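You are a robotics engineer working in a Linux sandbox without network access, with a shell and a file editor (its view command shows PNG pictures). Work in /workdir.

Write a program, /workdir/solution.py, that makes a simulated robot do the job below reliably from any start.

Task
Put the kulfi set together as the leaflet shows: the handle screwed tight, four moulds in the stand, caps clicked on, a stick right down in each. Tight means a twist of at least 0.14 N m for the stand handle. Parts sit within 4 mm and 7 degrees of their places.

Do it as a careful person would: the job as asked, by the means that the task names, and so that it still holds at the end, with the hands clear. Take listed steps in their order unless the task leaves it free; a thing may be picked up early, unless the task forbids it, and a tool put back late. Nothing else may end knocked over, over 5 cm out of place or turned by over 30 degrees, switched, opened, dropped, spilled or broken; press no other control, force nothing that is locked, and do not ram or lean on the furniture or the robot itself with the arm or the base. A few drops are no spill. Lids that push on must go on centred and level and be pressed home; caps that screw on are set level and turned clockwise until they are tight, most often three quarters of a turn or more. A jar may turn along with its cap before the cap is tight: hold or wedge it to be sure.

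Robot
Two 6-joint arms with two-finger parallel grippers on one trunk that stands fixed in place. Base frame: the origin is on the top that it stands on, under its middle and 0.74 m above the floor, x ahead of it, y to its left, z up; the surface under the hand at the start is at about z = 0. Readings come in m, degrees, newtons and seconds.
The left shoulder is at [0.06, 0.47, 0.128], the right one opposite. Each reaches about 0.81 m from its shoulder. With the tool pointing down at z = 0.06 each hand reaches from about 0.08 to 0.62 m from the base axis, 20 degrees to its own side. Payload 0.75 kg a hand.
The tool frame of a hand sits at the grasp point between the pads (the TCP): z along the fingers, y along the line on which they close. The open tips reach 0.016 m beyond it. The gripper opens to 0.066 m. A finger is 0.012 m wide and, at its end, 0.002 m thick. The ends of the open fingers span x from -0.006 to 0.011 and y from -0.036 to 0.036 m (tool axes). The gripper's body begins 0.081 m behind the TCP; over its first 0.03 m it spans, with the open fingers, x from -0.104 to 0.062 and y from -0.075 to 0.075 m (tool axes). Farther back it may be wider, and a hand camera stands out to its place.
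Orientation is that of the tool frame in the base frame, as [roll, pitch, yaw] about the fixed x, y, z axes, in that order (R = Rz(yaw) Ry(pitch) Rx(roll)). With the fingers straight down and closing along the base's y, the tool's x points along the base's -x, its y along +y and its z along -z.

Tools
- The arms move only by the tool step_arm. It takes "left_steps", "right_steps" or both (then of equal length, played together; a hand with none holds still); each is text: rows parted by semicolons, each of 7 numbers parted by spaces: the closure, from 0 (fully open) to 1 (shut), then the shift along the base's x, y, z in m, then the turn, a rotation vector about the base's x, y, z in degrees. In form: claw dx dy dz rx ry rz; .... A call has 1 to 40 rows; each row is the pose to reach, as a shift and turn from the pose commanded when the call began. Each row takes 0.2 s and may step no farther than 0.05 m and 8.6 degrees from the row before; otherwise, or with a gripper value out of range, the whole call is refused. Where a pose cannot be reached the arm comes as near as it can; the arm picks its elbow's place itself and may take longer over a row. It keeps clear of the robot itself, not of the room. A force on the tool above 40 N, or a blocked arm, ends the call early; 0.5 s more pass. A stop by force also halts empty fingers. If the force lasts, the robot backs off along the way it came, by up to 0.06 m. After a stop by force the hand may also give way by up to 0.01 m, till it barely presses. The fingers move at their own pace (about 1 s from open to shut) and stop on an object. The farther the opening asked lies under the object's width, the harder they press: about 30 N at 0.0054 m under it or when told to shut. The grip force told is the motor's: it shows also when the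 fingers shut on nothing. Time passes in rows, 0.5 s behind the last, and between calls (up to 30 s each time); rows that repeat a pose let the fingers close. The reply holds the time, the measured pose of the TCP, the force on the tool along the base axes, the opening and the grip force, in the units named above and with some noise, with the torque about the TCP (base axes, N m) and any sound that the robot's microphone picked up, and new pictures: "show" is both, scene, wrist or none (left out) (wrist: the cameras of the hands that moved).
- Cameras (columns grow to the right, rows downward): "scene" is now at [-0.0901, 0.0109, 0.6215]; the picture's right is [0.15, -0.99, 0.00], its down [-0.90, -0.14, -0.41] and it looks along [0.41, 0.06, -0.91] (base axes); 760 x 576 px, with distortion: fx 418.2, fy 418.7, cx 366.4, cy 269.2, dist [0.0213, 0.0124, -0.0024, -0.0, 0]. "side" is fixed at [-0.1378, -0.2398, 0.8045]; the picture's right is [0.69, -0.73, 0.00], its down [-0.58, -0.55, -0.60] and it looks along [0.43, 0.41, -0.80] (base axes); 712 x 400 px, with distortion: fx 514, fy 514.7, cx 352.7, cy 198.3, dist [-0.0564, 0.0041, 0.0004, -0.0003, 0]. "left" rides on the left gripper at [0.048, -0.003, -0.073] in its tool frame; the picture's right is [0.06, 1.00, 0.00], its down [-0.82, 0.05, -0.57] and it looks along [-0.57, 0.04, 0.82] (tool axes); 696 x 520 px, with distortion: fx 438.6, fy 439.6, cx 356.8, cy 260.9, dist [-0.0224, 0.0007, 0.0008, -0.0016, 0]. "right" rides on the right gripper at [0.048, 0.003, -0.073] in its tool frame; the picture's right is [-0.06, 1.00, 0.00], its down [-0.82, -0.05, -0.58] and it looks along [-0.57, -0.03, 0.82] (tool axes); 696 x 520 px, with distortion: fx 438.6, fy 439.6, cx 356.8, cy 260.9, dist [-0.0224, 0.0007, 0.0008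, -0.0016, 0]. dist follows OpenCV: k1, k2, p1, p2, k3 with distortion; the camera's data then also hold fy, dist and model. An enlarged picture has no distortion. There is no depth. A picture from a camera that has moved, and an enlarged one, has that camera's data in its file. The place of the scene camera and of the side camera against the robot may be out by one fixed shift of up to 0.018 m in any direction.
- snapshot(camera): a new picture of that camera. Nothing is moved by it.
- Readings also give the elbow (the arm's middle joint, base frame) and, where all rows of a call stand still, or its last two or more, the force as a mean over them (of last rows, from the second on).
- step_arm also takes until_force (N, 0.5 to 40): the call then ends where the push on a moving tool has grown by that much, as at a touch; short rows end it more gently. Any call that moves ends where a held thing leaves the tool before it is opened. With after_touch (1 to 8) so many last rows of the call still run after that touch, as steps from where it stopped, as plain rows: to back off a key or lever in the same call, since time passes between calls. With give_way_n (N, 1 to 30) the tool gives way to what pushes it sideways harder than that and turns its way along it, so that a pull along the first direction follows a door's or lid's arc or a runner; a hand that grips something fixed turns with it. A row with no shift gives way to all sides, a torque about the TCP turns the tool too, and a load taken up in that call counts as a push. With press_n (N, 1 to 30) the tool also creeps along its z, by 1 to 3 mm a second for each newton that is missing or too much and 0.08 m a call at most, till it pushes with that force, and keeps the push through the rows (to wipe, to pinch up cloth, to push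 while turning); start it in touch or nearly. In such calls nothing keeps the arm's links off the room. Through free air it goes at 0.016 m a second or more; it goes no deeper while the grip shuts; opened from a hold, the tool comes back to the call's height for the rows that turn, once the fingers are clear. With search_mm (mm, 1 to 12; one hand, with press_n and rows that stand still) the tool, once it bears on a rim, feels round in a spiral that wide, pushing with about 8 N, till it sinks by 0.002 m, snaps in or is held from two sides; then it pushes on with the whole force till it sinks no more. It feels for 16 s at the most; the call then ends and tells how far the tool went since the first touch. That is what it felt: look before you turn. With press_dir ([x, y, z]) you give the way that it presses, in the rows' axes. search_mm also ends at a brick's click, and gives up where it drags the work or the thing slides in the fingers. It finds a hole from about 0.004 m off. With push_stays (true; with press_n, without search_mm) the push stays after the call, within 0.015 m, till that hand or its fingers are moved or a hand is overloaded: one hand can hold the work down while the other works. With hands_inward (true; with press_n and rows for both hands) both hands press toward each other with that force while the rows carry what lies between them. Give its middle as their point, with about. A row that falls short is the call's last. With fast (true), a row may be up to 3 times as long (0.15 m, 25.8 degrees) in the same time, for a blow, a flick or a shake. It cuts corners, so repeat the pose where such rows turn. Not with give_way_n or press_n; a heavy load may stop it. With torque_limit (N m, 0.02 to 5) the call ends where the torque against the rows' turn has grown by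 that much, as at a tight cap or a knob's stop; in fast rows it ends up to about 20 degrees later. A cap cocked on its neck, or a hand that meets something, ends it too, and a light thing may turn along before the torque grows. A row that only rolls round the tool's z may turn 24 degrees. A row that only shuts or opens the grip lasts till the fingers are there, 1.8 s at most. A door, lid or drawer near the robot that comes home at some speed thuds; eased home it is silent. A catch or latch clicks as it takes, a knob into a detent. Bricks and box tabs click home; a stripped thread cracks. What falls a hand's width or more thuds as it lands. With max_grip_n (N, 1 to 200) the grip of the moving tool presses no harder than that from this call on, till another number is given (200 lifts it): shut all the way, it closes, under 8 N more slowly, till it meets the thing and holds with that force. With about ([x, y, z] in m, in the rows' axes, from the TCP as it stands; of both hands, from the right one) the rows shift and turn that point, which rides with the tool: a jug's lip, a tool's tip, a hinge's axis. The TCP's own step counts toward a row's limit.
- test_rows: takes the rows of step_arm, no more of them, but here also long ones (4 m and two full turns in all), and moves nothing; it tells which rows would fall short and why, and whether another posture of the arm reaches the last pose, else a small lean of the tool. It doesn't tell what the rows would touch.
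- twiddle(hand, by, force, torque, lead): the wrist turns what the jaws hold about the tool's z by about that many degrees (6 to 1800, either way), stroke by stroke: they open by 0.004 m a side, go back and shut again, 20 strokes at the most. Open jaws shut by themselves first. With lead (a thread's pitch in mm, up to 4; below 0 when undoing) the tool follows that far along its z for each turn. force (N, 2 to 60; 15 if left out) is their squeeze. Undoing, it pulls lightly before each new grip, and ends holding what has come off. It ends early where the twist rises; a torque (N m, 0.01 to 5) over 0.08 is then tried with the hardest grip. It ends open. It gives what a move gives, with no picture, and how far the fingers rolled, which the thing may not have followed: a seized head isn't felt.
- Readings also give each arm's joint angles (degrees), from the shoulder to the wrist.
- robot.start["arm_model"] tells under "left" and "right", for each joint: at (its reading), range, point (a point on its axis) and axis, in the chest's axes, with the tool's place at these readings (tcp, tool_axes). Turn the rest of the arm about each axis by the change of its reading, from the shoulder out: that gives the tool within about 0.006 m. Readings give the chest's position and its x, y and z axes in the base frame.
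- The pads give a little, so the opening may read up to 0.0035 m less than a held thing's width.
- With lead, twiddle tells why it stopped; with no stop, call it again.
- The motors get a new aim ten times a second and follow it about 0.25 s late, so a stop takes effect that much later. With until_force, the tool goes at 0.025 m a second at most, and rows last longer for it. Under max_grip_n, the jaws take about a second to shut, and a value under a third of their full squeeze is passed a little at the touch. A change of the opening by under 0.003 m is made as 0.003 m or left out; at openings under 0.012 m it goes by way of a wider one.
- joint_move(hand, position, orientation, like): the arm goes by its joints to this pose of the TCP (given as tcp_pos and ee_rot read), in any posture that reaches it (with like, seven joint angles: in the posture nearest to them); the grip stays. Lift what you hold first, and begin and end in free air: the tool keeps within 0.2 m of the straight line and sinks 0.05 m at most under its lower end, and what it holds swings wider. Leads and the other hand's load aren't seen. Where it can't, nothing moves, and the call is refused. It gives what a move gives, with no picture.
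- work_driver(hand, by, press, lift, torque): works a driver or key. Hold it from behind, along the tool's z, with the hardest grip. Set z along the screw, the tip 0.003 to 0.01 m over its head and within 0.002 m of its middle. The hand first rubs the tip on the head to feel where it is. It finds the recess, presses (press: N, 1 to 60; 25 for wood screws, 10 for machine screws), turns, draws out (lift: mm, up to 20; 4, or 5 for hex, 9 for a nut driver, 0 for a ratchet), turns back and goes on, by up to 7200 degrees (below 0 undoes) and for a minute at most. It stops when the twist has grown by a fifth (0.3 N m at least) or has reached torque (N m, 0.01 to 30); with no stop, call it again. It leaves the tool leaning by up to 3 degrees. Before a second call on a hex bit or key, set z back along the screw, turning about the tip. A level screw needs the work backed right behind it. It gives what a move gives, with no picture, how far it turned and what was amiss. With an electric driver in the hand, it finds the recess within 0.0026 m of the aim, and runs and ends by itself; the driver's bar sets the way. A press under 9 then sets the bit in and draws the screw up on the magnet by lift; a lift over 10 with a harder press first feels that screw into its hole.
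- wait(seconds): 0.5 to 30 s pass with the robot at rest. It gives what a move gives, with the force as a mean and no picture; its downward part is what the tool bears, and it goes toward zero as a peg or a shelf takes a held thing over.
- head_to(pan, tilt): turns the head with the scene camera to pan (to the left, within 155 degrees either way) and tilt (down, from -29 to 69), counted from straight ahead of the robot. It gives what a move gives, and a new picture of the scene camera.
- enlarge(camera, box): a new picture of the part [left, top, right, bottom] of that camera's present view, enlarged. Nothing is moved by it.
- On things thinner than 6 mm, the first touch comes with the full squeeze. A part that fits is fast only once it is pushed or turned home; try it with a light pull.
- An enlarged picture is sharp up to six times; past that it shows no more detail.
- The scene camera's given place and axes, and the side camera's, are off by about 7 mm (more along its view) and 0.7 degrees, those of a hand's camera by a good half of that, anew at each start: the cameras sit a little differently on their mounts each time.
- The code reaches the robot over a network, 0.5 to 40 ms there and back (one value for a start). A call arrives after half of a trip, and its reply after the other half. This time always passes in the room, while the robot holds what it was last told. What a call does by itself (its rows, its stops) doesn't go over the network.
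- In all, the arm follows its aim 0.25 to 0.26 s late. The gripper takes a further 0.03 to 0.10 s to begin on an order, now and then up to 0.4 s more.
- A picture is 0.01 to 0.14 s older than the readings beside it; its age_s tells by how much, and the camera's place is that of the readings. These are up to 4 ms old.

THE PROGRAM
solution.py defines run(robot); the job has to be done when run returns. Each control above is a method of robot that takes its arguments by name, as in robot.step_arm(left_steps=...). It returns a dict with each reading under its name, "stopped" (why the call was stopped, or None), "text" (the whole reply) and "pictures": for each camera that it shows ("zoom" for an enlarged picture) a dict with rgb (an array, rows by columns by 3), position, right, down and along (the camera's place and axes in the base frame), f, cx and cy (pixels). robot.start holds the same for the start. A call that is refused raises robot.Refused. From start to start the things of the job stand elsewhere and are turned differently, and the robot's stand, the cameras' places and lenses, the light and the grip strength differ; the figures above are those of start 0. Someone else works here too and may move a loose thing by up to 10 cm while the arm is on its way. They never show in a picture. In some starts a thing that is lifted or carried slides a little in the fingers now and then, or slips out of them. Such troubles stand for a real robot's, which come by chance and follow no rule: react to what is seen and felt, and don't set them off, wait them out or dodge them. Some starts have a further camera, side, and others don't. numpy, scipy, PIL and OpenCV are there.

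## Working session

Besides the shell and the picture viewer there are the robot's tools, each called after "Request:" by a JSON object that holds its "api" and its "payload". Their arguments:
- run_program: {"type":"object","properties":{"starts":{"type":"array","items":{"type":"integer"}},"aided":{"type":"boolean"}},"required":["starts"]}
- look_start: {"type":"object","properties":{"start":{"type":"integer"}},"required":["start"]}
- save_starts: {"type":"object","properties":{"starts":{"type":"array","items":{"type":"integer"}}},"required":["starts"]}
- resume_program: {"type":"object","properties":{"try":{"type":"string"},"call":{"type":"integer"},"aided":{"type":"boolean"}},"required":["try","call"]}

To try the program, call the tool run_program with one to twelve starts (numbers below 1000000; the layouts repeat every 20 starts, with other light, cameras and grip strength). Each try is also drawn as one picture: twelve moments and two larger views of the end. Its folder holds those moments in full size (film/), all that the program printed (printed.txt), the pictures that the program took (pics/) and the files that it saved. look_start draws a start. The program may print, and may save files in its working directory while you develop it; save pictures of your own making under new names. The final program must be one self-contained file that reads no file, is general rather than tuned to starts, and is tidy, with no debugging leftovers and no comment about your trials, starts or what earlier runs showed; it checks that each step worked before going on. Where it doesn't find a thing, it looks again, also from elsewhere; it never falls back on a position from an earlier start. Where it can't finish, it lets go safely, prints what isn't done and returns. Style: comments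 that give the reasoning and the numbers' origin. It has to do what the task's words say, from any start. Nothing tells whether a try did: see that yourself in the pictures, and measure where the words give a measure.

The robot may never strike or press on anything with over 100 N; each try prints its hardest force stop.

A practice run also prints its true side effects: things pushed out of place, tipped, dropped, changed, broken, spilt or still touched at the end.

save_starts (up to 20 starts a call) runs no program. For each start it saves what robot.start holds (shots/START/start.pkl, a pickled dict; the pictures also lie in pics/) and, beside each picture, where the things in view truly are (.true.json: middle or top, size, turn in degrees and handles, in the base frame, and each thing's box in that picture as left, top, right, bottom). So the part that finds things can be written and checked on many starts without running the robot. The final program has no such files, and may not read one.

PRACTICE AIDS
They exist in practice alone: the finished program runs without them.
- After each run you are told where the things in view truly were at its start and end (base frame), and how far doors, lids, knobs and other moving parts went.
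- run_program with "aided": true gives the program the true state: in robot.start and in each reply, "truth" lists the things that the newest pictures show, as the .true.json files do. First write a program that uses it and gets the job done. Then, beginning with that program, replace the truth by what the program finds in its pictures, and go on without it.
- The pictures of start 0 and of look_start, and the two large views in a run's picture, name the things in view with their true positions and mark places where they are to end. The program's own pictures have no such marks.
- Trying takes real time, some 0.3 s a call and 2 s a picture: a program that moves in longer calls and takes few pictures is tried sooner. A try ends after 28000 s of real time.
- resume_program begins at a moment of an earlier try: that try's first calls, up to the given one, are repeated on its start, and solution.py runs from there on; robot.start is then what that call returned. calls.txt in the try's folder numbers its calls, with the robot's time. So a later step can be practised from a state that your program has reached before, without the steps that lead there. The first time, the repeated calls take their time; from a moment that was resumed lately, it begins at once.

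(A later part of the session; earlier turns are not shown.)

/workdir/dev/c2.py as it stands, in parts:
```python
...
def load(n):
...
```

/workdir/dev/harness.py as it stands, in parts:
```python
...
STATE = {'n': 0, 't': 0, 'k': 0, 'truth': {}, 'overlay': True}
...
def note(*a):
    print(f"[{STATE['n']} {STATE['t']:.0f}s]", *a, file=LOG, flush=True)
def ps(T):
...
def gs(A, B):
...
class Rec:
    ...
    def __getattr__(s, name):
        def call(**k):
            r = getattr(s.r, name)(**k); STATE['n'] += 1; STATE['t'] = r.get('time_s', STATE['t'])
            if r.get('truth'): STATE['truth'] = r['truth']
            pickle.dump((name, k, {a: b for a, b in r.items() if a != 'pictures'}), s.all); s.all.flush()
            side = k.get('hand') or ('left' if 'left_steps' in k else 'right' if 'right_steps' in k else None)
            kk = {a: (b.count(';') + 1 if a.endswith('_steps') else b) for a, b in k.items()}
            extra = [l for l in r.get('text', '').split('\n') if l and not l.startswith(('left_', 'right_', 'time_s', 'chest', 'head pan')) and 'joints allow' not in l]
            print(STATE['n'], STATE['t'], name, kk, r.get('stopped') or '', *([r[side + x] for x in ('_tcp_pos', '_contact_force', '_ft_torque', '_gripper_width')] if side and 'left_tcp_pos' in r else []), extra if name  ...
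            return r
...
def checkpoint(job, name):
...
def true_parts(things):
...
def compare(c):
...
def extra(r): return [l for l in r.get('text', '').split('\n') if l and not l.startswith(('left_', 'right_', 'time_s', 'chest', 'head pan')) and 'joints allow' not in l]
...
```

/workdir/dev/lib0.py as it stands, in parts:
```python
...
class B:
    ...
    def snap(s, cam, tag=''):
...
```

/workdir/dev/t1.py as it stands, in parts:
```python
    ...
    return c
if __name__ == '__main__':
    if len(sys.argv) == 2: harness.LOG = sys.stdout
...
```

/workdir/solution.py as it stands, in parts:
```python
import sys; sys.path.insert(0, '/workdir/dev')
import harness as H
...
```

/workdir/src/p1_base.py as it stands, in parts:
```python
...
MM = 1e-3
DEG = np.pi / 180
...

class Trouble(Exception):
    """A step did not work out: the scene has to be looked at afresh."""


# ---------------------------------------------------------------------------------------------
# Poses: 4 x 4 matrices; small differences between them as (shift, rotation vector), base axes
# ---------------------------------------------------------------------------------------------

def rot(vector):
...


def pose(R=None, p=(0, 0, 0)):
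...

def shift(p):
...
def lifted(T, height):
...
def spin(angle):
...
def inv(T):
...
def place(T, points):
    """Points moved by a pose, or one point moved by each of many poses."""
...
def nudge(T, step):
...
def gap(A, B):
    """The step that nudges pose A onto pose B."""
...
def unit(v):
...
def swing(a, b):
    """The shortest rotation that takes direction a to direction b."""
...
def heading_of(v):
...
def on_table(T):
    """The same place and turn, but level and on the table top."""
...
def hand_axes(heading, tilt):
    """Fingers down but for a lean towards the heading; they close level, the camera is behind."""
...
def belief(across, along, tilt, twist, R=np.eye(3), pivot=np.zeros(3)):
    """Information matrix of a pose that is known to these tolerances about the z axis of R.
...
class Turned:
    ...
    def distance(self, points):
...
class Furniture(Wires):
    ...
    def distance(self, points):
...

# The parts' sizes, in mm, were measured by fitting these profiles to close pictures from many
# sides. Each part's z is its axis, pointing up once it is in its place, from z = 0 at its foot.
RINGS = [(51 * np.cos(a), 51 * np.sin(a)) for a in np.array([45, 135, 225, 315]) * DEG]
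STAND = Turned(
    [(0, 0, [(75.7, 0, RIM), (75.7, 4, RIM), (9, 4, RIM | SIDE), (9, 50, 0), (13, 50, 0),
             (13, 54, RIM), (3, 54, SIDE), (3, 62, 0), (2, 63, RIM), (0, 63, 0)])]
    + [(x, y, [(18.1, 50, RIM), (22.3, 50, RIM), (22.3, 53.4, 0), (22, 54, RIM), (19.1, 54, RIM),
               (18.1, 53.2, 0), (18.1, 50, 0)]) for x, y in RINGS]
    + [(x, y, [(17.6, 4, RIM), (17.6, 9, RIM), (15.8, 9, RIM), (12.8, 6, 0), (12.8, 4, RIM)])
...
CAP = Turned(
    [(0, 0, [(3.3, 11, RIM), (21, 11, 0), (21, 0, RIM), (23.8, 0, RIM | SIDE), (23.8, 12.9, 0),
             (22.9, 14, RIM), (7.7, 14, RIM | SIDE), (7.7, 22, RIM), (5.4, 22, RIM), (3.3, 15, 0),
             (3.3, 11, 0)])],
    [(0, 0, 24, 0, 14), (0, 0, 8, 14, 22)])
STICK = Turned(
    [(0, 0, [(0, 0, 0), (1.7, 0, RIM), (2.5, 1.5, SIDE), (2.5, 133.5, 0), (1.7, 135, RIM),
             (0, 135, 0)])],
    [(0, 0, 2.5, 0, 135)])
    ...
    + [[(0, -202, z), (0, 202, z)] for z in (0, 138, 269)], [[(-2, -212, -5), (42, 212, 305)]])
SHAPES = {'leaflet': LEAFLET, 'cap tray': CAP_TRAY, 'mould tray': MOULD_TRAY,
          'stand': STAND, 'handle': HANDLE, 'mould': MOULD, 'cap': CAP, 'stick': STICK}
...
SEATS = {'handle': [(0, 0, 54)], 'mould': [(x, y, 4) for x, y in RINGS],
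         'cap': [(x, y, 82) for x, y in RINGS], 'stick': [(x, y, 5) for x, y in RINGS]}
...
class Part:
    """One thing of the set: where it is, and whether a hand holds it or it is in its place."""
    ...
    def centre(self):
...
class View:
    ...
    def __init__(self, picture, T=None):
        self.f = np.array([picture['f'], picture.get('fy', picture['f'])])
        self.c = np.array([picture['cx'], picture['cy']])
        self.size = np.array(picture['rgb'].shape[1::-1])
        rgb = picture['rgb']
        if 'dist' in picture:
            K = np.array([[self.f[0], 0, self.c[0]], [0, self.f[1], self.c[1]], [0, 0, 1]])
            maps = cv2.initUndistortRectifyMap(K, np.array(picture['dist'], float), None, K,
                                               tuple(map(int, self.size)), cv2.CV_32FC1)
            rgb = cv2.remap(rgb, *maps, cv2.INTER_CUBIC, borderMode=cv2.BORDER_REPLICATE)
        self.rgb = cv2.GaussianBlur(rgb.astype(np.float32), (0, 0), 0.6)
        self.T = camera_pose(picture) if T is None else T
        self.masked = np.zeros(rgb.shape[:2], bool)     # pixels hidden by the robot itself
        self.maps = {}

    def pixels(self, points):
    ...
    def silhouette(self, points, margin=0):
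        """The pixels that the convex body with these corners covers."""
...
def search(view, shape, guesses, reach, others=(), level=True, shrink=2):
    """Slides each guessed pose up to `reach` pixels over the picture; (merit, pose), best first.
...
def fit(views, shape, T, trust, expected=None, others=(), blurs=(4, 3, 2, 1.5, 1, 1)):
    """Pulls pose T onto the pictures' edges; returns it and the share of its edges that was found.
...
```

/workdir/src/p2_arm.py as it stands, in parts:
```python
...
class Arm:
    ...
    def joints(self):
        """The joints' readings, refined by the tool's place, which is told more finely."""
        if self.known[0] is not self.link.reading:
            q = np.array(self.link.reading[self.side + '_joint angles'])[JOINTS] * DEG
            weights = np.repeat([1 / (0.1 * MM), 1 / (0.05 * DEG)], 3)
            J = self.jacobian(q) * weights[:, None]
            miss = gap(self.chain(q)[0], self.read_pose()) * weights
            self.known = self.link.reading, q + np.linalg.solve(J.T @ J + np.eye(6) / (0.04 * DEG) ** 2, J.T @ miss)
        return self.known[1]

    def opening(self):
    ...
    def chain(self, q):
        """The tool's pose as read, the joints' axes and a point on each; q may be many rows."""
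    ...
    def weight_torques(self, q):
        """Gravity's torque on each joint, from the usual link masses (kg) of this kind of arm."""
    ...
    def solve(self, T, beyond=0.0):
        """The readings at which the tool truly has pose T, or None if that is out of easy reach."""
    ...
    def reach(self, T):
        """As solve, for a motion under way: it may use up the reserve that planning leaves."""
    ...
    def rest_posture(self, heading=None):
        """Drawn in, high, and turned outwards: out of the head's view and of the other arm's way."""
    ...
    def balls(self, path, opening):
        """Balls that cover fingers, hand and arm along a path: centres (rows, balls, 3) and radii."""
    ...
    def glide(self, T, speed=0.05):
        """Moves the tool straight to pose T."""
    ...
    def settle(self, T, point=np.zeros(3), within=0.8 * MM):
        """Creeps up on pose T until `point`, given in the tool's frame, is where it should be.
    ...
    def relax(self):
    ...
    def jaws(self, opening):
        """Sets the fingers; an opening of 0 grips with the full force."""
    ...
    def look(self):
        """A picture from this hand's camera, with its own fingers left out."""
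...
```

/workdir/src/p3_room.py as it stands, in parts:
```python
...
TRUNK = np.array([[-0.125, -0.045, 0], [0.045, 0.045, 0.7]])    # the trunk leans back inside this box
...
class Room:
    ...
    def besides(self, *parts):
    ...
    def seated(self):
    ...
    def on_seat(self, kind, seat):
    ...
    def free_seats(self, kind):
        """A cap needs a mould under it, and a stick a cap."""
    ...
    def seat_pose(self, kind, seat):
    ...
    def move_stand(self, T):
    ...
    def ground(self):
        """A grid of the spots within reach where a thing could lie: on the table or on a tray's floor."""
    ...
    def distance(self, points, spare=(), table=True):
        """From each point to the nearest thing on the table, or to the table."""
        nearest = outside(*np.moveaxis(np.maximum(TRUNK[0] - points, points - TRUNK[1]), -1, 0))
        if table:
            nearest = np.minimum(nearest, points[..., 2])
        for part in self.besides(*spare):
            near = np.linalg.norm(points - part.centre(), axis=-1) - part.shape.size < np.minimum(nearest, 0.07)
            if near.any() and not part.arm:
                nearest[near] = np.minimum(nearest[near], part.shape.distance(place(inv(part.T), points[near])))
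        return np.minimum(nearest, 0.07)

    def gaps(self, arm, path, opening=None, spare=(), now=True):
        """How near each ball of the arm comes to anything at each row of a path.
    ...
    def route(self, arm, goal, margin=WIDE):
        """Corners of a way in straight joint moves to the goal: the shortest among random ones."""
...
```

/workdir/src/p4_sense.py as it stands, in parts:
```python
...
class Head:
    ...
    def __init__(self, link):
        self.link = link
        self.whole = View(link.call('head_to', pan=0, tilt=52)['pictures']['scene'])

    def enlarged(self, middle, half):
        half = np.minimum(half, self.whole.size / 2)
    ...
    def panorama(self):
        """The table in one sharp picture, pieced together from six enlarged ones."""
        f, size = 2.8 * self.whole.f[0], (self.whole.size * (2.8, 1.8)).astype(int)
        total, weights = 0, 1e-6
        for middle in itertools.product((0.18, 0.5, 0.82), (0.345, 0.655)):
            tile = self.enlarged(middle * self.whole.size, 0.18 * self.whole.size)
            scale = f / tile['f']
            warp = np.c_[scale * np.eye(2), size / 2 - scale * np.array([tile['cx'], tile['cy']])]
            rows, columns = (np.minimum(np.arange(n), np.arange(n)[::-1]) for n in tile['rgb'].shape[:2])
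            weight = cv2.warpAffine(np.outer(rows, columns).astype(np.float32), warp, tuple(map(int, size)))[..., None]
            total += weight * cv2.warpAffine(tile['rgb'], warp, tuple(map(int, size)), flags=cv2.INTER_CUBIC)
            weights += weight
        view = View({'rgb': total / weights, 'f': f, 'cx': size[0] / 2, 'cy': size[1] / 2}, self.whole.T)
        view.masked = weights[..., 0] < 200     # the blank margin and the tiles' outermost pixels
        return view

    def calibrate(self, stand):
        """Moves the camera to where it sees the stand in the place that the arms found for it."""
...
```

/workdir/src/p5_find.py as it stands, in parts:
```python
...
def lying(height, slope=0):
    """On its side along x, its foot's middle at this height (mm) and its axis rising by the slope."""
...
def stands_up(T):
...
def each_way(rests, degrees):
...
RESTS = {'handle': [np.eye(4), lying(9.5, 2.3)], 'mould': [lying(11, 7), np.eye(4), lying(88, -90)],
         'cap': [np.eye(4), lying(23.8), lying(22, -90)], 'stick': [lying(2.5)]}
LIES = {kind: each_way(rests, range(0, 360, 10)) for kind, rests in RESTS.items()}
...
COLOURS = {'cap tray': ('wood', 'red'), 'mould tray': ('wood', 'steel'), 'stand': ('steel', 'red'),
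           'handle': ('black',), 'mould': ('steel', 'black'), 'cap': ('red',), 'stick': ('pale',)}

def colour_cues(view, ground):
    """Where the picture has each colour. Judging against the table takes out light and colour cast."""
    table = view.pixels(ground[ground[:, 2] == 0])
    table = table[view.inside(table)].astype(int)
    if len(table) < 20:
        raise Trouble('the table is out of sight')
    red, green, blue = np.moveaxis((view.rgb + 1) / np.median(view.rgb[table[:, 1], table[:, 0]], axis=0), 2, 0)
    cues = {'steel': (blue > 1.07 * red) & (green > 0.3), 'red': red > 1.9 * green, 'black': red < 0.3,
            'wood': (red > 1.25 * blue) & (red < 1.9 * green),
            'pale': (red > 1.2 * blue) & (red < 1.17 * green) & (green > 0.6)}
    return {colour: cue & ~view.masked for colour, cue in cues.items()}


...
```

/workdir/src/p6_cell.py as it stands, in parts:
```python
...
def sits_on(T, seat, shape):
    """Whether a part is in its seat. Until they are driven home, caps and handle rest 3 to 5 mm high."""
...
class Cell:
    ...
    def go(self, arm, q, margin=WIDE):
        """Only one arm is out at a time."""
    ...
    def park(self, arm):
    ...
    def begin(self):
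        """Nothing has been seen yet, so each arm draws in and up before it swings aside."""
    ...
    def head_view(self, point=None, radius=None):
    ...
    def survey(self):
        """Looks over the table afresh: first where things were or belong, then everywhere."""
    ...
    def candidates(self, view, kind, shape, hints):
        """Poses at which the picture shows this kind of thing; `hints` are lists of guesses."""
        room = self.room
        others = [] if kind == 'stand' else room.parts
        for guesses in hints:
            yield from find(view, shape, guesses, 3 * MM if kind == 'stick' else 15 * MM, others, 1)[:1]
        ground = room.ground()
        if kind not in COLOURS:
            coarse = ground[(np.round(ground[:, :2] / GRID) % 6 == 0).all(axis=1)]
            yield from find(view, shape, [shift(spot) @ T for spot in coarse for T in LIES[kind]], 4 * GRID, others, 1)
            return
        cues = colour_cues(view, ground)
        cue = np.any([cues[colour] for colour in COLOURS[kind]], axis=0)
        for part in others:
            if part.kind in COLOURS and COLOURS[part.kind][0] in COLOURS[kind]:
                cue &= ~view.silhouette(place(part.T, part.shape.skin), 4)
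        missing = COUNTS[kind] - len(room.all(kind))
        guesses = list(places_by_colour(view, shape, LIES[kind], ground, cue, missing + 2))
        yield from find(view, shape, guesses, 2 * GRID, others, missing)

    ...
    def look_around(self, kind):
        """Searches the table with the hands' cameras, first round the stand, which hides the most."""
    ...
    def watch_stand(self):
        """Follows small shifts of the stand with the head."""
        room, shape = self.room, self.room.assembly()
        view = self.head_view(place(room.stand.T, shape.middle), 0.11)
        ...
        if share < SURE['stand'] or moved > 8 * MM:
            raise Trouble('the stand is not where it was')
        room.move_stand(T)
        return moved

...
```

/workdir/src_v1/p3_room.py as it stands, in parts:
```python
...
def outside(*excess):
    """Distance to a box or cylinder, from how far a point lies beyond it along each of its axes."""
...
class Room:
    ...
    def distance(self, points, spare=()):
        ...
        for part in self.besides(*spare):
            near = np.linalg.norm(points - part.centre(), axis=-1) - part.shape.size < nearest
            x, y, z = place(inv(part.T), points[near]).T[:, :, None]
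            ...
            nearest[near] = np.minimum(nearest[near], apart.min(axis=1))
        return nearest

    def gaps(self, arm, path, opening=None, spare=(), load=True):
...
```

```bash
cd /workdir && python3 - <<'EOF'
def sub(f, a, b, n=1):
    s = open(f).read(); assert s.count(a) >= 1, (f, a); open(f, 'w').write(s.replace(a, b) if n == 0 else s.replace(a, b, n))
sub('src/p5_find.py', "'stick': ('pale',)}", "'stick': ('wood',)}")
sub('src/p5_find.py', """            'wood': (red > 1.25 * blue) & (red < 1.9 * green),
            'pale': (red > 1.2 * blue) & (red < 1.17 * green) & (green > 0.6)}""", """            'wood': (red > 1.25 * blue) & (red < 1.9 * green)}""")
sub('src/p1_base.py', """        self.maps = {}
""", """        self.changed = self.masked.copy()               # pixels known to differ from an earlier picture
        self.maps = {}
""")
sub('src/p4_sense.py', """        return view

    def calibrate""", """        self.first = self.first or view
        view.changed = np.abs(cv2.blur(view.rgb - self.first.rgb, (3, 3))).max(axis=2) > 10
        return view

    def calibrate""")
sub('src/p4_sense.py', """['pictures']['scene'])
""", """['pictures']['scene'])
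        self.first = None
""")
sub('src/p6_cell.py', """                cue &= ~view.silhouette(place(part.T, part.shape.skin), 4)
""", """                # A stick has the trays' colour: on them it shows only as a change.
                cue &= ~view.silhouette(place(part.T, part.shape.skin), 4) | view.changed & ('tray' in part.kind)
""")
EOF
cat > src/p7_hands.py <<'EOF'


# ---------------------------------------------------------------------------------------------
# Taking hold of parts and setting them down
# ---------------------------------------------------------------------------------------------

class Grip:
    """A hold across a part's axis at this height (mm), the fingers leaning by `tilt` from that axis.

    `pad` is the spot between the pads that is put on the axis. The hand looks before it grips, and
    withdraws afterwards, from `back` mm away.
    """

    def __init__(self, height, tilt, width, play=16, pad=(4.3, 0, 9), back=70):
        self.pad = np.array(pad) * MM
        self.in_hand = shift(self.pad) @ inv(pose(hand_axes(0, tilt * DEG), height * MM * Z))
        self.width, self.opening = width * MM, min((width + play) * MM, OPEN)
        self.back = shift(-back * MM * Z)
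        self.axial = tilt == 0

    def tool(self, T, near):
        """The tool's pose for a part at T. The part is round: of all sides, the one nearest to `near`."""
        R = (inv(T) @ near @ self.in_hand)[:3, :3]
        return T @ spin(np.arctan2(R[1, 0] - R[0, 1], R[0, 0] + R[1, 1])) @ inv(self.in_hand)


# Straight down on the knob, on the wrist's own axis, so that rolling the hand turns the handle.
KNOB = Grip(111, 0, 27.4, pad=(0, 0, 0), back=35)
# Grips with steep tilts serve to right a part that has fallen over.
GRIPS = {'handle': [KNOB, Grip(111, 20, 27.4), Grip(111, 45, 27.4), Grip(80, 60, 10), Grip(70, 90, 10)],
         'mould': [Grip(62, 45, 37), Grip(62, 60, 37), Grip(50, 90, 34), Grip(44, 135, 33)],
         'cap': [Grip(12.3, tilt, 47.6, play=13) for tilt in (20, 35, 50)]
         + [Grip(7, tilt, 47.6, play=13) for tilt in (-135, 142)],
         'stick': [Grip(120, tilt, 5) for tilt in (45, 60, 75)]
         + [Grip(118, tilt, 5, pad=(x, 0, z)) for tilt, x, z in ((90, 4.3, 13), (65, 2, 14))]}
# The fingertips' lower corners on a cap's top, one each side of its boss.
PRESSES = [Grip(14, tilt, 27, play=0, pad=(9.3, 0, 15), back=50) for tilt in (15, 30, 45)]
RING_GRIPS = [Grip(48, tilt, 44.6) for tilt in (20, 40)]
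LIFT = 45 * MM                  # frees a stick from its hole, 32 mm deep, and a mould from its cradle


class Hands(Cell):
    def stance(self, arm, T, grip, lift=LIFT, spare=()):
        """The best side from which to hold a part at T, to lift or lower it: the cost and the tool's pose."""
        if stands_up(T):
            spins = np.arange(0, 360, 10) * DEG
        else:
            spins = heading_of(-T[2, :3]) - heading_of(grip.in_hand[2, :3]) + np.array([0, -20, 20]) * DEG

        def cost(tool):
            rate = self.room.rate(arm, [tool @ grip.back, tool, lifted(tool, lift)], grip.opening, spare)
            thin = grip.width < 6 * MM and stands_up(T)
            return rate + self.poor_view(arm, T, tool, lift) if thin and rate < np.inf else rate

        tools = [T @ spin(angle) @ inv(grip.in_hand) for angle in spins]
        return min(((cost(tool), tool) for tool in tools), key=first)

    def poor_view(self, arm, T, tool, lift):
        """The cost of other sticks in line with this one, and of hiding a lifted stick's tip from the head."""
        in_line = sum(abs(place(inv(tool), stick.centre())[1]) < 15 * MM for stick in self.room.all('stick')
                      if not stick.arm and 25 * MM < np.linalg.norm(stick.T[:3, 3] - T[:3, 3]) < 0.11)
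        if lift == LIFT:
            return 1.5 * in_line
        centres, radii = arm.balls(arm.reach(lifted(tool, lift)), 0)
        tip, eye = lifted(T, lift)[:3, 3], self.head.whole.T[:3, 3]
        ray = tip + np.outer(np.arange(30, 450, 8) * MM, unit(eye - tip))
        free = min((cdist(ray, centres[0]) - radii).min(), self.room.distance(ray).min())
        return 0.5 * in_line + 8 * np.clip(1 - free / (12 * MM), 0, 1)

    def sight(self, arm, part, turns=(0,)):
        """A resting part's pose as this hand's camera sees it."""
        view, others = arm.look(), self.room.besides(part)
        trust = belief(6 * MM, 2 * MM, 2 * DEG, 8 * DEG, pivot=part.centre() - part.T[:3, 3])
        slid = search(view, part.shape, [part.T @ spin(turn * DEG) for turn in turns], 50, others)
        T, share = max((fit([view], part.shape, T, trust, others=others, blurs=(8, 6, 4, 3, 2, 1.5, 1))
                        for T in [part.T] + [T for _, T in slid[:2]]), key=lambda result: result[1])
        note('sight', part.kind, round(share, 2), gs(part.T, T))
        if share < 0.5:
            raise Trouble(f'the {part.kind} is not where it was')
        return T

    def approach(self, arm, part, grip):
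        """Brings the open fingers up to a grip, looking on the way; returns the tool's pose for it."""
        arm.jaws(grip.opening)
        for _ in range(3):
            cost, tool = self.stance(arm, part.T, grip, spare=[part])
            if cost == np.inf:
                break
            self.go(arm, arm.reach(tool @ grip.back))
            for back in (grip.back, shift(-22 * MM * Z)):
                if back is not grip.back:
                    arm.way_out = tool @ grip.back
                    arm.glide(tool @ back)
                was, part.T = part.centre(), self.sight(arm, part)
                tool = grip.tool(part.T, tool)
                if np.linalg.norm(part.centre() - was) > 8 * MM:
                    self.withdraw(arm)
                    break
            else:
                arm.glide(tool @ shift(-10 * MM * Z), 0.03)
                arm.settle(tool @ shift(-10 * MM * Z), grip.pad, 1.2 * MM)
                return tool
        raise Trouble(f'the {arm.side} hand cannot get at the {part.kind}')

    def withdraw(self, arm):
        way_out, arm.way_out = arm.way_out, None
        if way_out is not None:
            arm.glide(way_out)

    def close_in(self, arm, tool, grip, name):
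        """Goes the last bit to a grip and shuts the fingers on it."""
        arm.glide(tool, 0.02)
        if np.linalg.norm(gap(tool, arm.tool())[:3]) > 7 * MM:
            raise Trouble(f'the fingers are blocked on their way to the {name}')
        if grip.pad[2] > 12 * MM:
            # Something this thin is only caught with the fingertips right down on what it lies on.
            arm.press(7, tool)
            arm.relax()
        else:
            arm.settle(tool, grip.pad, 1.2 * MM)
        arm.jaws(0)
        note('gripped', name, arm.opening(), gs(tool, arm.tool()))
        # The pads give, so the opening may read up to 3.5 mm less than the width.
        if not max(grip.width - 5 * MM, 1.2 * MM) < arm.opening() < grip.width + 3 * MM:
            closed_to = arm.opening()
            arm.jaws(grip.opening)
            raise Trouble(f'the fingers closed to {closed_to / MM:.0f} mm on the {name}')

    def take(self, arm, part, grip):
        self.close_in(arm, self.approach(arm, part, grip), grip, part.kind)
        arm.held, part.arm, part.grip, part.seat = part, arm, copy.copy(grip), None
        # The pads have drawn the part, or the hand, onto their middle plane.
        T = inv(arm.tool()) @ part.T
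        on_axis = T[:3, 3] + (grip.pad - T[:3, 3]) @ T[:3, 2] * T[:3, 2]
        part.grip.in_hand = (shift(on_axis * (1, 0, 1)) @ pose(swing(T[:3, 2], T[:3, 2] * (1, 0, 1)))
                             @ shift(-on_axis) @ T)
        arm.way_out = lifted(arm.tool(), LIFT)
        self.withdraw(arm)
        self.inspect(arm)

    def holds(self, arm):
        return arm.held is not None and arm.opening() > max(arm.held.grip.width / 2, 1.2 * MM) - 1.3 * MM * 0

    def inspect(self, arm):
        """Measures how the part lies in the hand, for it may have slid."""
        part, tool = arm.held, arm.tool()
        if not self.holds(arm):
            raise Trouble(f'the {part.kind} has slipped from the fingers')
        view, expected, pad = arm.look(), tool @ part.grip.in_hand, place(tool, part.grip.pad)
        # Between flat pads a part can only slide in their plane and turn about their normal.
        trust = belief(3 * MM, 0.7 * MM, 1 * DEG, 5 * DEG, tool[:3, [2, 0, 1]], pad - expected[:3, 3])
        fits = [fit([view], part.shape, expected, trust, blurs=blurs) for blurs in ((3, 2, 1.5), (12, 8, 6, 4, 3, 2, 1.5))]
        if max(share for _, share in fits) < 0.68:
            slid = [shift(pad + drop * MM * expected[:3, 2]) @ pose(rot(turn * DEG * tool[:3, 1])) @ shift(-pad) @ expected
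                    for drop in (-14, -7, 0, 7) for turn in (-14, 0, 14)]
            fits += [(T, share - 0.05) for T, share in (fit([view], part.shape, T, trust, blurs=(8, 6, 4, 3, 2, 1.5)) for T in slid)]
        T, share = max(fits, key=lambda result: result[1])
        note('in hand', part.kind, round(share, 2), gs(part.grip.in_hand, inv(tool) @ T), arm.opening())
        part.T = T if share > 0.45 else expected
        part.grip.in_hand = inv(tool) @ part.T

    def carry(self, arm, goal, hover):
        """Takes the held part to this height above its goal."""
        cost, tool = self.stance(arm, goal, arm.held.grip, hover)
        if cost == np.inf:
            raise Trouble(f'the {arm.held.kind} lies badly in the fingers')
        self.go(arm, arm.reach(lifted(tool, hover)))

    def lower(self, arm, goal, entry, axis=Z):
        """Lowers the held part from `entry` above its goal till it bears; False if it is stopped short.

        The arm is soft, so a stage of 16 mm can't press with more than about 10 N.
        """
        grip = arm.held.grip
        tool, foot = grip.tool(goal, arm.tool()), grip.in_hand[:3, 3]
        arm.glide(shift(entry * axis) @ tool, 0.03)
        arm.settle(shift(entry * axis) @ tool, foot)
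        for height in np.linspace(entry, 3 * MM, int(entry / (16 * MM)) + 2)[1:]:
            arm.glide(shift(height * axis) @ tool, 0.02)
            note('down', round(height / MM), gs(shift(height * axis) @ tool, arm.tool()))
            if place(arm.tool(), foot)[2] - goal[2, 3] > height + 8 * MM:
                return False
        arm.press(8, shift(3 * MM * axis) @ tool)
        arm.relax()
        note('landed', gs(tool, arm.tool()))
        return place(arm.tool(), foot)[2] - goal[2, 3] < 6.7 * MM

    def let_go(self, arm):
        part, grip = arm.held, arm.held.grip
        part.T = arm.tool() @ grip.in_hand
        arm.held = part.arm = part.grip = None
        arm.way_out = arm.tool() @ grip.back
        arm.jaws(grip.opening)
        self.withdraw(arm)

    def set_down(self, arm, goal):
        """Puts the held part on the bare table, to be taken up by another grip or the other hand."""
        part = arm.held
        self.carry(arm, goal, LIFT)
        arm.way_out = arm.tool()
        self.inspect(arm)
        self.lower(arm, goal, 14 * MM)
        self.let_go(arm)
        part.T = self.sight(arm, part)
EOF
cat > src/p8_job.py <<'EOF'


# ---------------------------------------------------------------------------------------------
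# The job
# ---------------------------------------------------------------------------------------------

# Heights above its seat (mm): at which a part's foot is 4 to 6 mm short of the stud, ring, rim or
# hole that it has to meet, and at which it hovers for a look before that.
ENTRY = {'handle': 13, 'mould': 56, 'cap': 15, 'stick': 104}
HOVER = {'handle': 30, 'mould': 65, 'cap': 38, 'stick': 112}
RELAY = 6       # what setting a part down on the way costs, on the scale of Room.rate


class Job(Hands):
    def work(self):
        """Works until a fresh look shows everything in place, or setbacks come with no progress between."""
        setbacks, least_left = 0, np.inf
        while setbacks < 10:
            try:
                self.take_stock()
                if not self.left_to_do():
                    return
                for _ in range(40):
                    self.next_step()
                    if not self.left_to_do():
                        break
            except Trouble as trouble:
                print(f'Looking again: {trouble}.')
                note('TROUBLE', trouble)
            left = sum(self.left_to_do().values())
            setbacks, least_left = 0 if left < least_left else setbacks + 1, min(left, least_left)
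        self.give_up()

    def left_to_do(self):
        left = {kind: len(seats) - sum(part.seat is not None and (part.fast or kind in ('mould', 'stick'))
                                       for part in self.room.all(kind)) for kind, seats in SEATS.items()}
        return {kind: count for kind, count in left.items() if count}

    def clear_hands(self):
        """Takes both hands out of the work; a part that is still held comes along."""
        for arm in self.arms:
            if arm.held and not self.holds(arm):
                self.room.parts.remove(arm.held)
                arm.held = None
            if arm.way_out is not None and not arm.held and arm.closure == 1:
                arm.jaws(arm.opening() + 14 * MM)
            self.withdraw(arm)
        for arm in self.arms:
            self.park(arm)

    def take_stock(self):
        if self.head is None:
            self.begin()
        self.clear_hands()
        self.survey()
        if not self.calibrated:
            self.calibrate()
            self.survey()
        compare(self); checkpoint(self, f"{STATE['n']}")

    def give_up(self):
        try:
            for arm in self.arms:
                if self.holds(arm):
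                    rests = [shift(spot) @ T for spot in self.free_spots() for T in LIES[arm.held.kind][::3]]
                    self.set_down(arm, min(rests, key=lambda T: self.stance(arm, T, arm.held.grip)[0]))
            self.clear_hands()
        except Trouble as trouble:
            print(f'Stopping here: {trouble}.')
        print('Not done:', ', '.join(f'{count} x {kind}' for kind, count in self.left_to_do().items()) or 'the last check')

    def next_step(self):
        room, kind = self.room, next(iter(self.left_to_do()))
        held = next((arm.held for arm in self.arms if arm.held), None)
        loose = next((part for part in room.all(kind) if part.seat is not None and not part.fast), None)
        if held:
            self.bring(held.kind)
        elif kind == 'handle' and not any(self.reaches_knob(arm, room.stand.T) for arm in self.arms):
            self.drag_stand()
        elif kind == 'handle' and loose:
            self.screw(loose)
        elif kind == 'cap' and loose:
            self.click(loose)
        else:
            if all(part.seat is not None for part in room.all(kind)):
                self.look_around(kind)
            self.bring(kind)
        checkpoint(self, f"{STATE['n']}")

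    # -- planning

    def free_spots(self):
        """A few places on the bare table, with room round them and near to both arms."""
        spots = self.room.ground()
        spots = spots[(spots[:, 2] == 0) & (spots[:, 0] > 0.115)]
        merit = (4 * self.room.distance(spots + 10 * MM * Z, table=False)
                 - cdist(spots, [arm.shoulder for arm in self.arms]).max(axis=1))
        chosen = []
        for _ in range(3):
            chosen.append(spots[merit.argmax()])
            merit[np.linalg.norm(spots - chosen[-1], axis=1) < 60 * MM] = -np.inf
        return chosen

    def plan(self, kind):
        """The cheapest way to get one more part of this kind into a seat, if need be by way of the table.

        Returns the cost and the first move: part, its pose, arm and grip, then a seat or a pose on the table.
        """
        room = self.room
        parts = [part for part in room.all(kind) if part.seat is None]
        held = [part for part in parts if part.arm]
        # What lies askew on the stand is in the way of the rest.
        parts = held or [part for part in parts if np.hypot(*(part.centre() - room.stand.centre())[:2]) < 76 * MM] or parts
        holds = list(itertools.product(self.arms, GRIPS[kind])) + [(part.arm, part.grip) for part in held]

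        def costs(T, holds, lift=LIFT, spare=()):
            return {(arm, grip): self.stance(arm, T, grip, lift, spare)[0] for arm, grip in holds}

        onward = dict.fromkeys(holds, (np.inf, None))

        def offer(costs, extra, goal):
            for hold, cost in costs.items():
                onward[hold] = min(onward[hold], (cost + extra, goal), key=first)

        fit_to_seat = [(arm, grip) for arm, grip in holds if (grip.axial or kind != 'handle') and not grip.spoilt]
        for seat in room.free_seats(kind):
            offer(costs(room.seat_pose(kind, seat), fit_to_seat, HOVER[kind] * MM, parts if len(parts) == 1 else ()), 0, seat)
        if held:
            starts = [(part, part.T, {(part.arm, part.grip): 0}) for part in held]
        else:
            # A stick is the same at both ends.
            flipped = [(part, part.T @ lying(135, -90)) for part in parts if kind == 'stick' and not stands_up(part.T)]
            starts = [(part, T, costs(T, holds, spare=[part])) for part, T in [(part, part.T) for part in parts] + flipped]

        def best():
            return min(((cost + onward[hold][0], part, T, *hold, onward[hold][1])
                        for part, T, options in starts for hold, cost in options.items()), key=first)

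        if best()[0] > 2 * RELAY:
            rests = [shift(spot - place(T, SHAPES[kind].middle) * (1, 1, 0)) @ T
                     for spot in self.free_spots() for T in each_way(RESTS[kind], range(0, 360, 30))]
            for T, options in 2 * [(T, costs(T, holds)) for T in rests]:
                offer(options, RELAY + min(cost + onward[hold][0] for hold, cost in options.items()), T)
        return best()

    def bring(self, kind):
        cost, part, T, arm, grip, goal = self.plan(kind)
        note('PLAN', kind, round(cost, 1), ps(T), arm.side, round(np.degrees(np.arccos(-grip.in_hand[2, 2]))), goal if isinstance(goal, int) else goal is not None and ps(goal))
        if cost == np.inf:
            raise Trouble(f'no hand can bring a {kind} to the stand')
        if not arm.held:
            part.T = T
            self.take(arm, part, grip)
        if isinstance(goal, int):
            self.put_in(arm, goal)
        else:
            self.set_down(arm, goal)

    # -- the steps

    def put_in(self, arm, seat):
        part, room = arm.held, self.room
        hover = HOVER[part.kind] * MM
        self.carry(arm, room.seat_pose(part.kind, seat), hover)
        above = arm.tool()
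        for misses in range(4):
            arm.way_out = above
            self.inspect(arm)
            goal = self.aim(arm, seat)
            # After a miss, the same aim would miss again.
            aside = shift(room.random.normal(size=3) * (1, 1, 0) * min(misses, 1.5) * MM)
            if self.lower(arm, aside @ goal, ENTRY[part.kind] * MM, goal[:3, 2]):
                break
            self.withdraw(arm)
        else:
            part.grip.spoilt = True
            raise Trouble(f'the {part.kind} does not go in')
        self.let_go(arm)
        part.T = self.sight(arm, part)
        note('placed', gs(goal, part.T))
        if not sits_on(part.T, goal, part.shape):
            raise Trouble(f'the {part.kind} sits askew')
        part.seat, part.T = seat, room.seat_pose(part.kind, seat)

    def aim(self, arm, seat):
        """Where the held part has to go. Part and target are taken from one camera, whose errors so cancel."""
        part, room = arm.held, self.room
        if part.kind == 'handle':
            T = self.sight(arm, room.stand)
            room.move_stand(on_table(T))
            return shift(place(T, 63 * MM * Z) - 9 * MM * Z)
        if part.kind == 'cap':
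            return self.sight(arm, room.on_seat('mould', seat)) @ shift(78 * MM * Z)
        if part.kind == 'mould':
            self.watch_stand()
            return room.seat_pose('mould', seat)
        # The hand's camera does not see a stick's tip, but the head does.
        cap, tool = room.on_seat('cap', seat), arm.tool()
        view = self.head_view(place(cap.T, 40 * MM * Z), 45 * MM)
        blurs = (14, 10, 7, 5, 3, 2, 1.5)
        T, share = fit([view], CAP, cap.T, belief(4 * MM, 0.1 * MM, 1 * DEG, 1 * DEG), others=room.besides(cap), blurs=blurs)
        note('cap by head', round(share, 2), gs(cap.T, T))
        if share < 0.5:
            raise Trouble('the stand is not where it was')
        hole, foot = place(T, 15 * MM * Z), room.seat_pose('stick', seat)[:3, 3]
        pad = place(tool, part.grip.pad) - part.T[:3, 3]
        trust = belief(2 * MM, 2 * MM, 0.5 * DEG, 3 * DEG, tool[:3, [2, 0, 1]], pad) + belief(1, 1.5 * MM, 1, 1)
        turned = [shift(part.T[:3, 3] + pad) @ pose(rot(a * DEG * tool[:3, 1])) @ shift(-part.T[:3, 3] - pad) @ part.T
                  for a in (0, -3, 3, -6, 6)]
        T, share = max((fit([view], STICK, T, trust, part.T, room.besides(part), blurs) for T in turned),
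                       key=lambda result: result[1])
        note('stick by head', round(share, 2), gs(part.T, T))
        if share > 0.5:
            part.T, part.grip.in_hand = T, inv(tool) @ T
        return pose(swing(Z, hole - foot), foot)

    def click(self, cap):
        """Presses a cap home with the fingertips, harder step by step, until it is heard to snap."""
        cost, arm, grip = min(((self.stance(arm, cap.T, grip, spare=[cap])[0], arm, grip)
                               for arm in self.arms for grip in PRESSES), key=first)
        tool = self.approach(arm, cap, grip)
        arm.glide(lifted(tool, 4 * MM), 0.02)
        arm.settle(lifted(tool, 4 * MM), grip.pad, 1.2 * MM)
        for force in range(12, 37, 4):
            reply = arm.press(force, tool)
            cap.fast = 'heard: snap' in reply['text']
            note('press', force, gs(tool, arm.tool()), reply['stopped'], extra(reply), reply[arm.side + '_contact_force'])
            if cap.fast or reply['stopped'] or tool[2, 3] - arm.tool()[2, 3] > 9 * MM:
                break
        arm.relax()
        self.withdraw(arm)
        if cap.fast:
            cap.T = self.room.seat_pose('cap', cap.seat)
        else:
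            cap.T, cap.seat = self.sight(arm, cap), None    # it has to come off and go on anew

    def reaches_knob(self, arm, stand):
        """Whether the hand can come straight down on the handle, with some reach to spare."""
        towards = heading_of(stand[:3, 3] - arm.shoulder)
        return arm.solve(pose(hand_axes(towards, 0), stand[:3, 3] + 0.225 * Z)) is not None

    def screw(self, handle):
        """Turns the handle by strokes of 300 degrees, some five in all, until the twist rises."""
        room = self.room
        cost, arm = min(((self.stance(arm, handle.T, KNOB, 0, [handle])[0], arm) for arm in self.arms), key=first)
        arm.glide(self.approach(arm, handle, KNOB), 0.02)
        for stroke in range(12):
            arm.roll(-160 * DEG)
            idle = arm.roll(-148 * DEG)     # the wrist's own friction
            stand = self.sight(arm, room.stand, range(0, 90, 6))
            room.move_stand(on_table(stand))
            self.close_in(arm, KNOB.tool(shift(stand[:3, 3] + 56 * MM * Z), arm.tool()), KNOB, 'handle')
            # Bearing down keeps the stand from turning along; much harder, the fingers slide down the knob.
            force, twists = np.clip(2 * stroke - 2, 8, 14), []
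            for angle in range(-125, 151, 25):
                twists.append(arm.roll(angle * DEG, force) - idle)
                # 0.14 N m is asked for; the reading is good to some hundredths.
                handle.fast = len(twists) > 1 and min(twists[-2:]) > 0.2
                if handle.fast:
                    break
            note('stroke', stroke, idle, np.round(twists, 2), ps(stand))
            arm.relax()
            arm.jaws(KNOB.opening)
            if handle.fast:
                room.move_stand(on_table(self.sight(arm, room.stand, range(0, 90, 6))))
                handle.T = room.seat_pose('handle', 0)
                arm.way_out = arm.tool() @ KNOB.back
                return self.withdraw(arm)
        raise Trouble('the handle does not get tight')

    def drag_stand(self):
        """Slides the stand by one of its rings, by as little as brings its stud under a hand."""
        room, stand = self.room, self.room.stand
        offsets = sorted(itertools.product(range(-120, 121, 15), range(-120, 121, 15), [0]), key=np.linalg.norm)
        for offset in np.array(offsets) * MM:
            way = np.concatenate([place(stand.T, STAND.skin) + t * offset for t in (0.25, 0.5, 0.75, 1)])
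            if (any(self.reaches_knob(arm, shift(offset - 8 * MM * unit(offset)) @ stand.T) for arm in self.arms)
                    and room.distance(way, [stand, *room.seated()], table=False).min() > 4 * MM):
                break
        else:
            raise Trouble('there is no free place for the stand within reach')
        rings = [stand.T @ shift([x * MM, y * MM, 0]) for x, y in RINGS]
        cost, tool, arm, grip = min(((*self.stance(arm, T, grip, 0), arm, grip) for arm in self.arms
                                     for grip in RING_GRIPS for T in rings), key=first)
        if cost == np.inf:
            raise Trouble('no hand can get at the stand')
        arm.jaws(grip.opening)
        self.go(arm, arm.reach(tool @ grip.back))
        self.watch_stand()
        arm.way_out = tool @ grip.back
        self.close_in(arm, tool, grip, 'stand')
        start = arm.tool()
        arm.way_out = None
        try:
            arm.glide(shift(offset) @ start, 0.03)
        finally:
            room.move_stand(on_table(arm.tool() @ inv(start) @ stand.T))
            arm.way_out = arm.tool() @ grip.back
        arm.relax()
        arm.jaws(grip.opening)
        self.withdraw(arm)
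        self.watch_stand()


def run(robot):
    Job(robot).work()
EOF
python3 - <<'EOF'
def sub(f, a, b, n=1):
    s = open(f).read(); assert s.count(a) >= 1, (f, a); open(f, 'w').write(s.replace(a, b) if n == 0 else s.replace(a, b, n))
sub('/workdir/src/p1_base.py', '''class Trouble(Exception):
    """A step did not work out: the scene has to be looked at afresh."""
''', '''class Trouble(Exception):
    """A step did not work out: the scene has to be looked at afresh."""


def first(item):
    return item[0]
''')
sub('/workdir/src/p7_hands.py', '''        self.axial = tilt == 0
''', '''        self.axial = tilt == 0
        self.spoilt = False     # set on a hold with which the part would not go into its seat
''')
sub('/workdir/src/p7_hands.py', "max(arm.held.grip.width / 2, 1.2 * MM) - 1.3 * MM * 0", "0.25 * arm.held.grip.width")
EOF
cat > dev/mock.py <<'EOF'
# kinematic stand-in for the simulator: no pictures, perception stubbed; runs the whole job on a layout's true places
import sys; sys.path.insert(0, '/workdir/dev')
import harness as H
from harness import *
class Mock:
    class Refused(Exception): pass
    def __init__(s, start): s.start = start; s.r = {k: v for k, v in start.items() if k != 'pictures'}; s.t = 0; s.n = 0; s.turned = 0
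    def bind(s, job): s.job = job; s.cmd = {a.side: a.chain(a.command)[0] for a in job.arms}
    def reply(s, **k): s.n += 1; STATE['n'] = s.n; STATE['t'] = s.t; s.r = {**s.r, 'stopped': None, 'text': 'heard: snap', 'time_s': s.t, **k}; return s.r
    def step_arm(s, **k):
        out = {}
        for a in s.job.arms:
            if a.side + '_steps' not in k: continue
            rows = np.array([r.split() for r in k[a.side + '_steps'].split(';')], float); s.t += .5 + .2 * len(rows)
            assert len(rows) <= 40
            P = [np.eye(4)] + [nudge(np.eye(4), r[1:] * np.repeat([1, DEG], 3)) for r in rows]
            for A, B in zip(P, P[1:]): g = gap(A, B); assert np.linalg.norm(g[:3]) <= .05 and np.linalg.norm(g[3:]) <= 8.6 * DEG, g
            s.cmd[a.side] = nudge(s.cmd[a.side], rows[-1, 1:] * np.repeat([1, DEG], 3))
            q = a.solve(s.cmd[a.side], 14 * DEG); assert q is not None
            q = q + DROOP * a.weight_torques(q); old = a.joints(); q = np.clip(old, q - STICTION, q + STICTION)
            if s.contact: q = np.r_[s.contact[0][:5], q[5]]
            T = a.chain(q)[0]; w = OPEN * (1 - rows[-1, 0])
            if rows[-1, 0] > .99: w = s.width; s.turned += abs(q[5] - old[5]) if s.contact else 0
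            out.update({a.side + '_tcp_pos': T[:3, 3], a.side + '_ee_rot': Rotation.from_matrix(T[:3, :3]).as_euler('xyz', degrees=True), a.side + '_joint angles': np.insert(np.degrees(q), 2, 0), a.side + '_gripper_width': w, a.side + '_ft_torque': [0, 0, .4 if s.turned > 7 and w < .03 else .1]})
        return s.reply(**out)
    contact = None; width = 0
    def joint_move(s, hand, position, orientation, like):
        s.cmd[hand] = pose(Rotation.from_euler('xyz', orientation, degrees=True).as_matrix(), position); return s.reply()
    def __getattr__(s, name): return lambda **k: s.reply()
def layout(n):
    th = {}
    for f in glob.glob(f'/workdir/shots/{n}/pics/*.true.json'):
        for t in json.load(open(f))['things']: th[(t['name'], tuple(t['centre']))] = t
    things = list(th.values()); parts = true_parts(things); get = lambda name: next((t for t in things if t['name'] == name), None)
    lv = lambda t: shift([*t['centre'][:2], 0]) @ spin((t['yaw'] + 90) * DEG)
    tray = lv(get('cap tray')); parts.append(Part('cap tray', tray))
    m = [p for p in parts if p.kind == 'mould']; parts.append(Part('mould tray', shift(np.mean([p.centre() for p in m], axis=0) * (1, 1, 0)) @ spin(heading_of(m[0].T[:3, 2]))))
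    L = get('kulfi leaflet'); parts.append(Part('leaflet', (lv(L) @ shift([-.098, 0, 0]) if L else shift([tray[0, 3] + .16, tray[1, 3] + .12, 0])) @ lying(3, 60)))
    for p in parts:
        if p.kind == 'stand': p.T = on_table(p.T)
    return parts
def make(n, change=None):
    robot = Mock(pickle.load(open(f'/workdir/shots/{n}/start.pkl', 'rb'))); job = Job(robot); robot.bind(job)
    job.room.parts = layout(n); job.room.stand = job.room.all('stand')[0]; job.calibrated = True
    if change: change(job)
    class Hd:
        def __init__(s, link): s.whole = s; s.T = shift([-.09, .01, .62])
    H.Head = Hd; H.compare = H.checkpoint = lambda *a, **k: None
    Hands.sight = lambda s, arm, part, *a, **k: part.T
    def inspect(s, arm): arm.held.T = arm.tool() @ arm.held.grip.in_hand
    Hands.inspect = inspect; Cell.survey = lambda s: None; Cell.watch_stand = lambda s: 0
    Job.aim = lambda s, arm, seat: s.room.seat_pose(arm.held.kind, seat)
    if not hasattr(Hands, '_close_in'): Hands._close_in, Arm._press, Arm._roll = Hands.close_in, Arm.press, Arm.roll
    def close_in(s, arm, tool, grip, name): robot.width = grip.width - .001; s._close_in(arm, tool, grip, name)
    def press(s, force, T): robot.contact = [s.reach(T)]; r = s._press(force, T); robot.contact = None; return r
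    def roll(s, to, force=0): robot.contact = [s.joints()] if force else None; r = s._roll(to, force); robot.contact = None; return r
    Hands.close_in, Arm.press, Arm.roll = close_in, press, roll
    return job
if __name__ == '__main__':
    for n in map(int, sys.argv[1:]):
        out = []
        def note_(*a):
            if a[0] == 'PLAN': out.append(f"{a[1][0]}{a[2]}{a[4][0].upper()}{a[5]}>{a[6] if isinstance(a[6], int) else 'T'}")
            if a[0] == 'gripped' and a[1] == 'stand': out.append('DRAG')
            if a[0] == 'TROUBLE': out.append('!')
        H.note = note_; job = make(n); t = time.time(); job.work()
        print(n, job.room.stand.T[:2, 3].round(2), f'{time.time() - t:.0f}s cpu {STATE["t"]:.0f}s {STATE["n"]}', *out, flush=True)
EOF
cd dev && timeout 550 python3 mock.py 0
```

```text
Looking again: the right arm finds no free way.
Looking again: the right arm finds no free way.
Looking again: the right arm finds no free way.
Looking again: the right arm finds no free way.
Looking again: the right arm finds no free way.
Looking again: the right arm finds no free way.
Looking again: the right arm finds no free way.
Looking again: the right arm finds no free way.
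Looking again: the right arm finds no free way.
Looking again: the right arm finds no free way.
Looking again: the right arm finds no free way.
Stopping here: the right arm finds no free way.
Not done: 1 x handle, 4 x mould, 4 x cap, 4 x stick
0 [0.31 0.12] 9s cpu 36s 19 h6.8R45>T h0.5L0>0 ! ! ! ! ! ! ! ! ! ! !
```

```bash
cd /workdir/dev && cat > t4.py <<'EOF'
from mock import *
job = make(0); job.take_stock(); job.next_step()
a = job.arms[1]; room = job.room
path = np.linspace(a.joints(), a.rest_posture(), 20); g = room.gaps(a, path)
print(ps(a.tool())); print((g.min(axis=1) * 1e3).round(), g.argmin(axis=1), g.shape)
for m in (15, 20, 25, 30):
    t = time.time()
    try: print(m, len(room.route(a, a.rest_posture(), m * MM)), time.time() - t)
    except Trouble as e: print(m, e)
EOF
python3 t4.py
```

```text
(160.1,6.0,172.3) z(-31.1,26.0,-0.71)
[24. 24. 24. 24. 24. 24. 24. 24. 24. 24. 24. 24. 24. 24. 24. 24. 24. 24. 24. 24.] [102 102 102 102 102 102 102 102 102 102 102 102 102 102 102 102 102 102 102 102] (20, 115)
15 1 0.01681041717529297
20 1 0.015239715576171875
25 the right arm finds no free way
30 the right arm finds no free way
```

```bash
cd /workdir && python3 - <<'EOF'
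def sub(f, a, b, n=1):
    s = open(f).read(); assert s.count(a) >= 1, (f, a); open(f, 'w').write(s.replace(a, b) if n == 0 else s.replace(a, b, n))
sub('src/p3_room.py', '''        """From each point to the nearest thing on the table, or to the table."""
        nearest = outside(*np.moveaxis(np.maximum(TRUNK[0] - points, points - TRUNK[1]), -1, 0))
''', '''        """From each point to the nearest thing on the table, or to the table; beyond 0.11 m all is one."""
        nearest = np.minimum(outside(*np.moveaxis(np.maximum(TRUNK[0] - points, points - TRUNK[1]), -1, 0)), 0.11)
''')
sub('src/p3_room.py', "- part.shape.size < np.minimum(nearest, 0.07)", "- part.shape.size < nearest")
sub('src/p3_room.py', "        return np.minimum(nearest, 0.07)\n", "        return nearest\n")
sub('src/p8_job.py', "4 * self.room.distance(spots + 10 * MM * Z, table=False)", "4 * self.room.distance(spots + 10 * MM * Z, table=False).clip(max=0.075)")
EOF
cd dev && (timeout 560 python3 mock.py 0 2 16 8 > /tmp/a.txt 2>&1 & timeout 560 python3 mock.py 18 5 7 13 > /tmp/b.txt 2>&1; wait; cat /tmp/a.txt /tmp/b.txt)
```

```text
Looking again: the left arm finds no free way.
0 [0.31 0.11] 75s cpu 620s 345 h6.7R45>T h0.4L0>0 m2.5L60>1 m2.6L60>2 m6.1L45>3 ! m1.2L45>3 m7.3L45>0 c2.1L20>1 c2.1R35>3 c2.2L20>2 c2.8R50>0 s0.9R60>0 s1.0L45>1 s7.2L45>2 s8.7R45>3
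2 [ 0.35 -0.05] 58s cpu 623s 367 h1.5R0>0 m2.7L60>1 m3.1L60>2 m8.5L90>T m1.4R60>0 m8.7L90>T m1.6R60>3 c1.8R20>3 c2.0R35>0 c2.1R35>2 c4.4L50>1 s0.5R45>0 s2.9R45>1 s8.7R45>3 s9.0R45>2
16 [0.37 0.19] 60s cpu 652s 375 h6.7R45>T h0.4L0>0 m2.6L60>3 m2.6L60>1 m3.8L60>2 m9.8L90>T m2.8R60>0 c2.0L20>3 c2.1L20>1 c2.3L20>2 c4.1R50>0 s0.8L45>3 s1.0L45>2 s1.6R75>0 s7.5L60>1
8 [0.26 0.04] 65s cpu 634s 363 h7.0R20>T h0.7L0>0 m2.4L60>1 m2.6L60>2 m8.9L45>0 m9.3L90>T m1.9R60>3 c1.8R20>3 c2.0R35>0 c2.7L35>1 c3.8R20>2 s8.7R45>0 s8.9R45>3 s9.8R45>2 s10.7R45>1
18 [0.35 0.05] 66s cpu 683s 381 DRAG h7.8R20>T h1.6L0>0 m2.6L60>2 m2.8L60>1 m4.8L60>3 m8.6L90>T m1.5R60>0 c1.9R20>3 c2.1R35>0 c3.0L35>1 c3.5R35>2 s0.6R45>0 s4.7L75>1 s8.6R45>3 s9.1R45>2
5 [0.36 0.19] 63s cpu 651s 374 h6.7R45>T h0.4L0>0 m2.6L60>3 m2.6L60>1 m3.9L60>2 m9.8L90>T m2.7R60>0 c2.0L20>3 c2.1L20>1 c2.3L20>2 c4.0R50>0 s0.8L45>2 s1.5L65>0 s1.9R60>3 s5.5L60>1
7 [0.37 0.06] 59s cpu 654s 366 h7.7R20>T h1.5L0>0 m2.6L60>1 m2.6L60>2 m4.3L60>3 m8.5L90>T m1.6R60>0 c2.0R20>3 c2.2R35>0 c2.5L20>2 c4.0L35>1 s0.7R45>0 s3.9L65>1 s5.4R60>2 s8.6R45>3
13 [0.25 0.03] 59s cpu 620s 367 h3.2R0>0 m2.4L60>1 m2.7L60>2 m5.5L45>0 m9.6L90>T m2.0R60>3 c1.8R20>3 c2.0R35>0 c2.7R20>2 c3.0L35>1 s8.6R45>3 s8.8R45>0 s9.5R45>2 s11.3R45>1
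```

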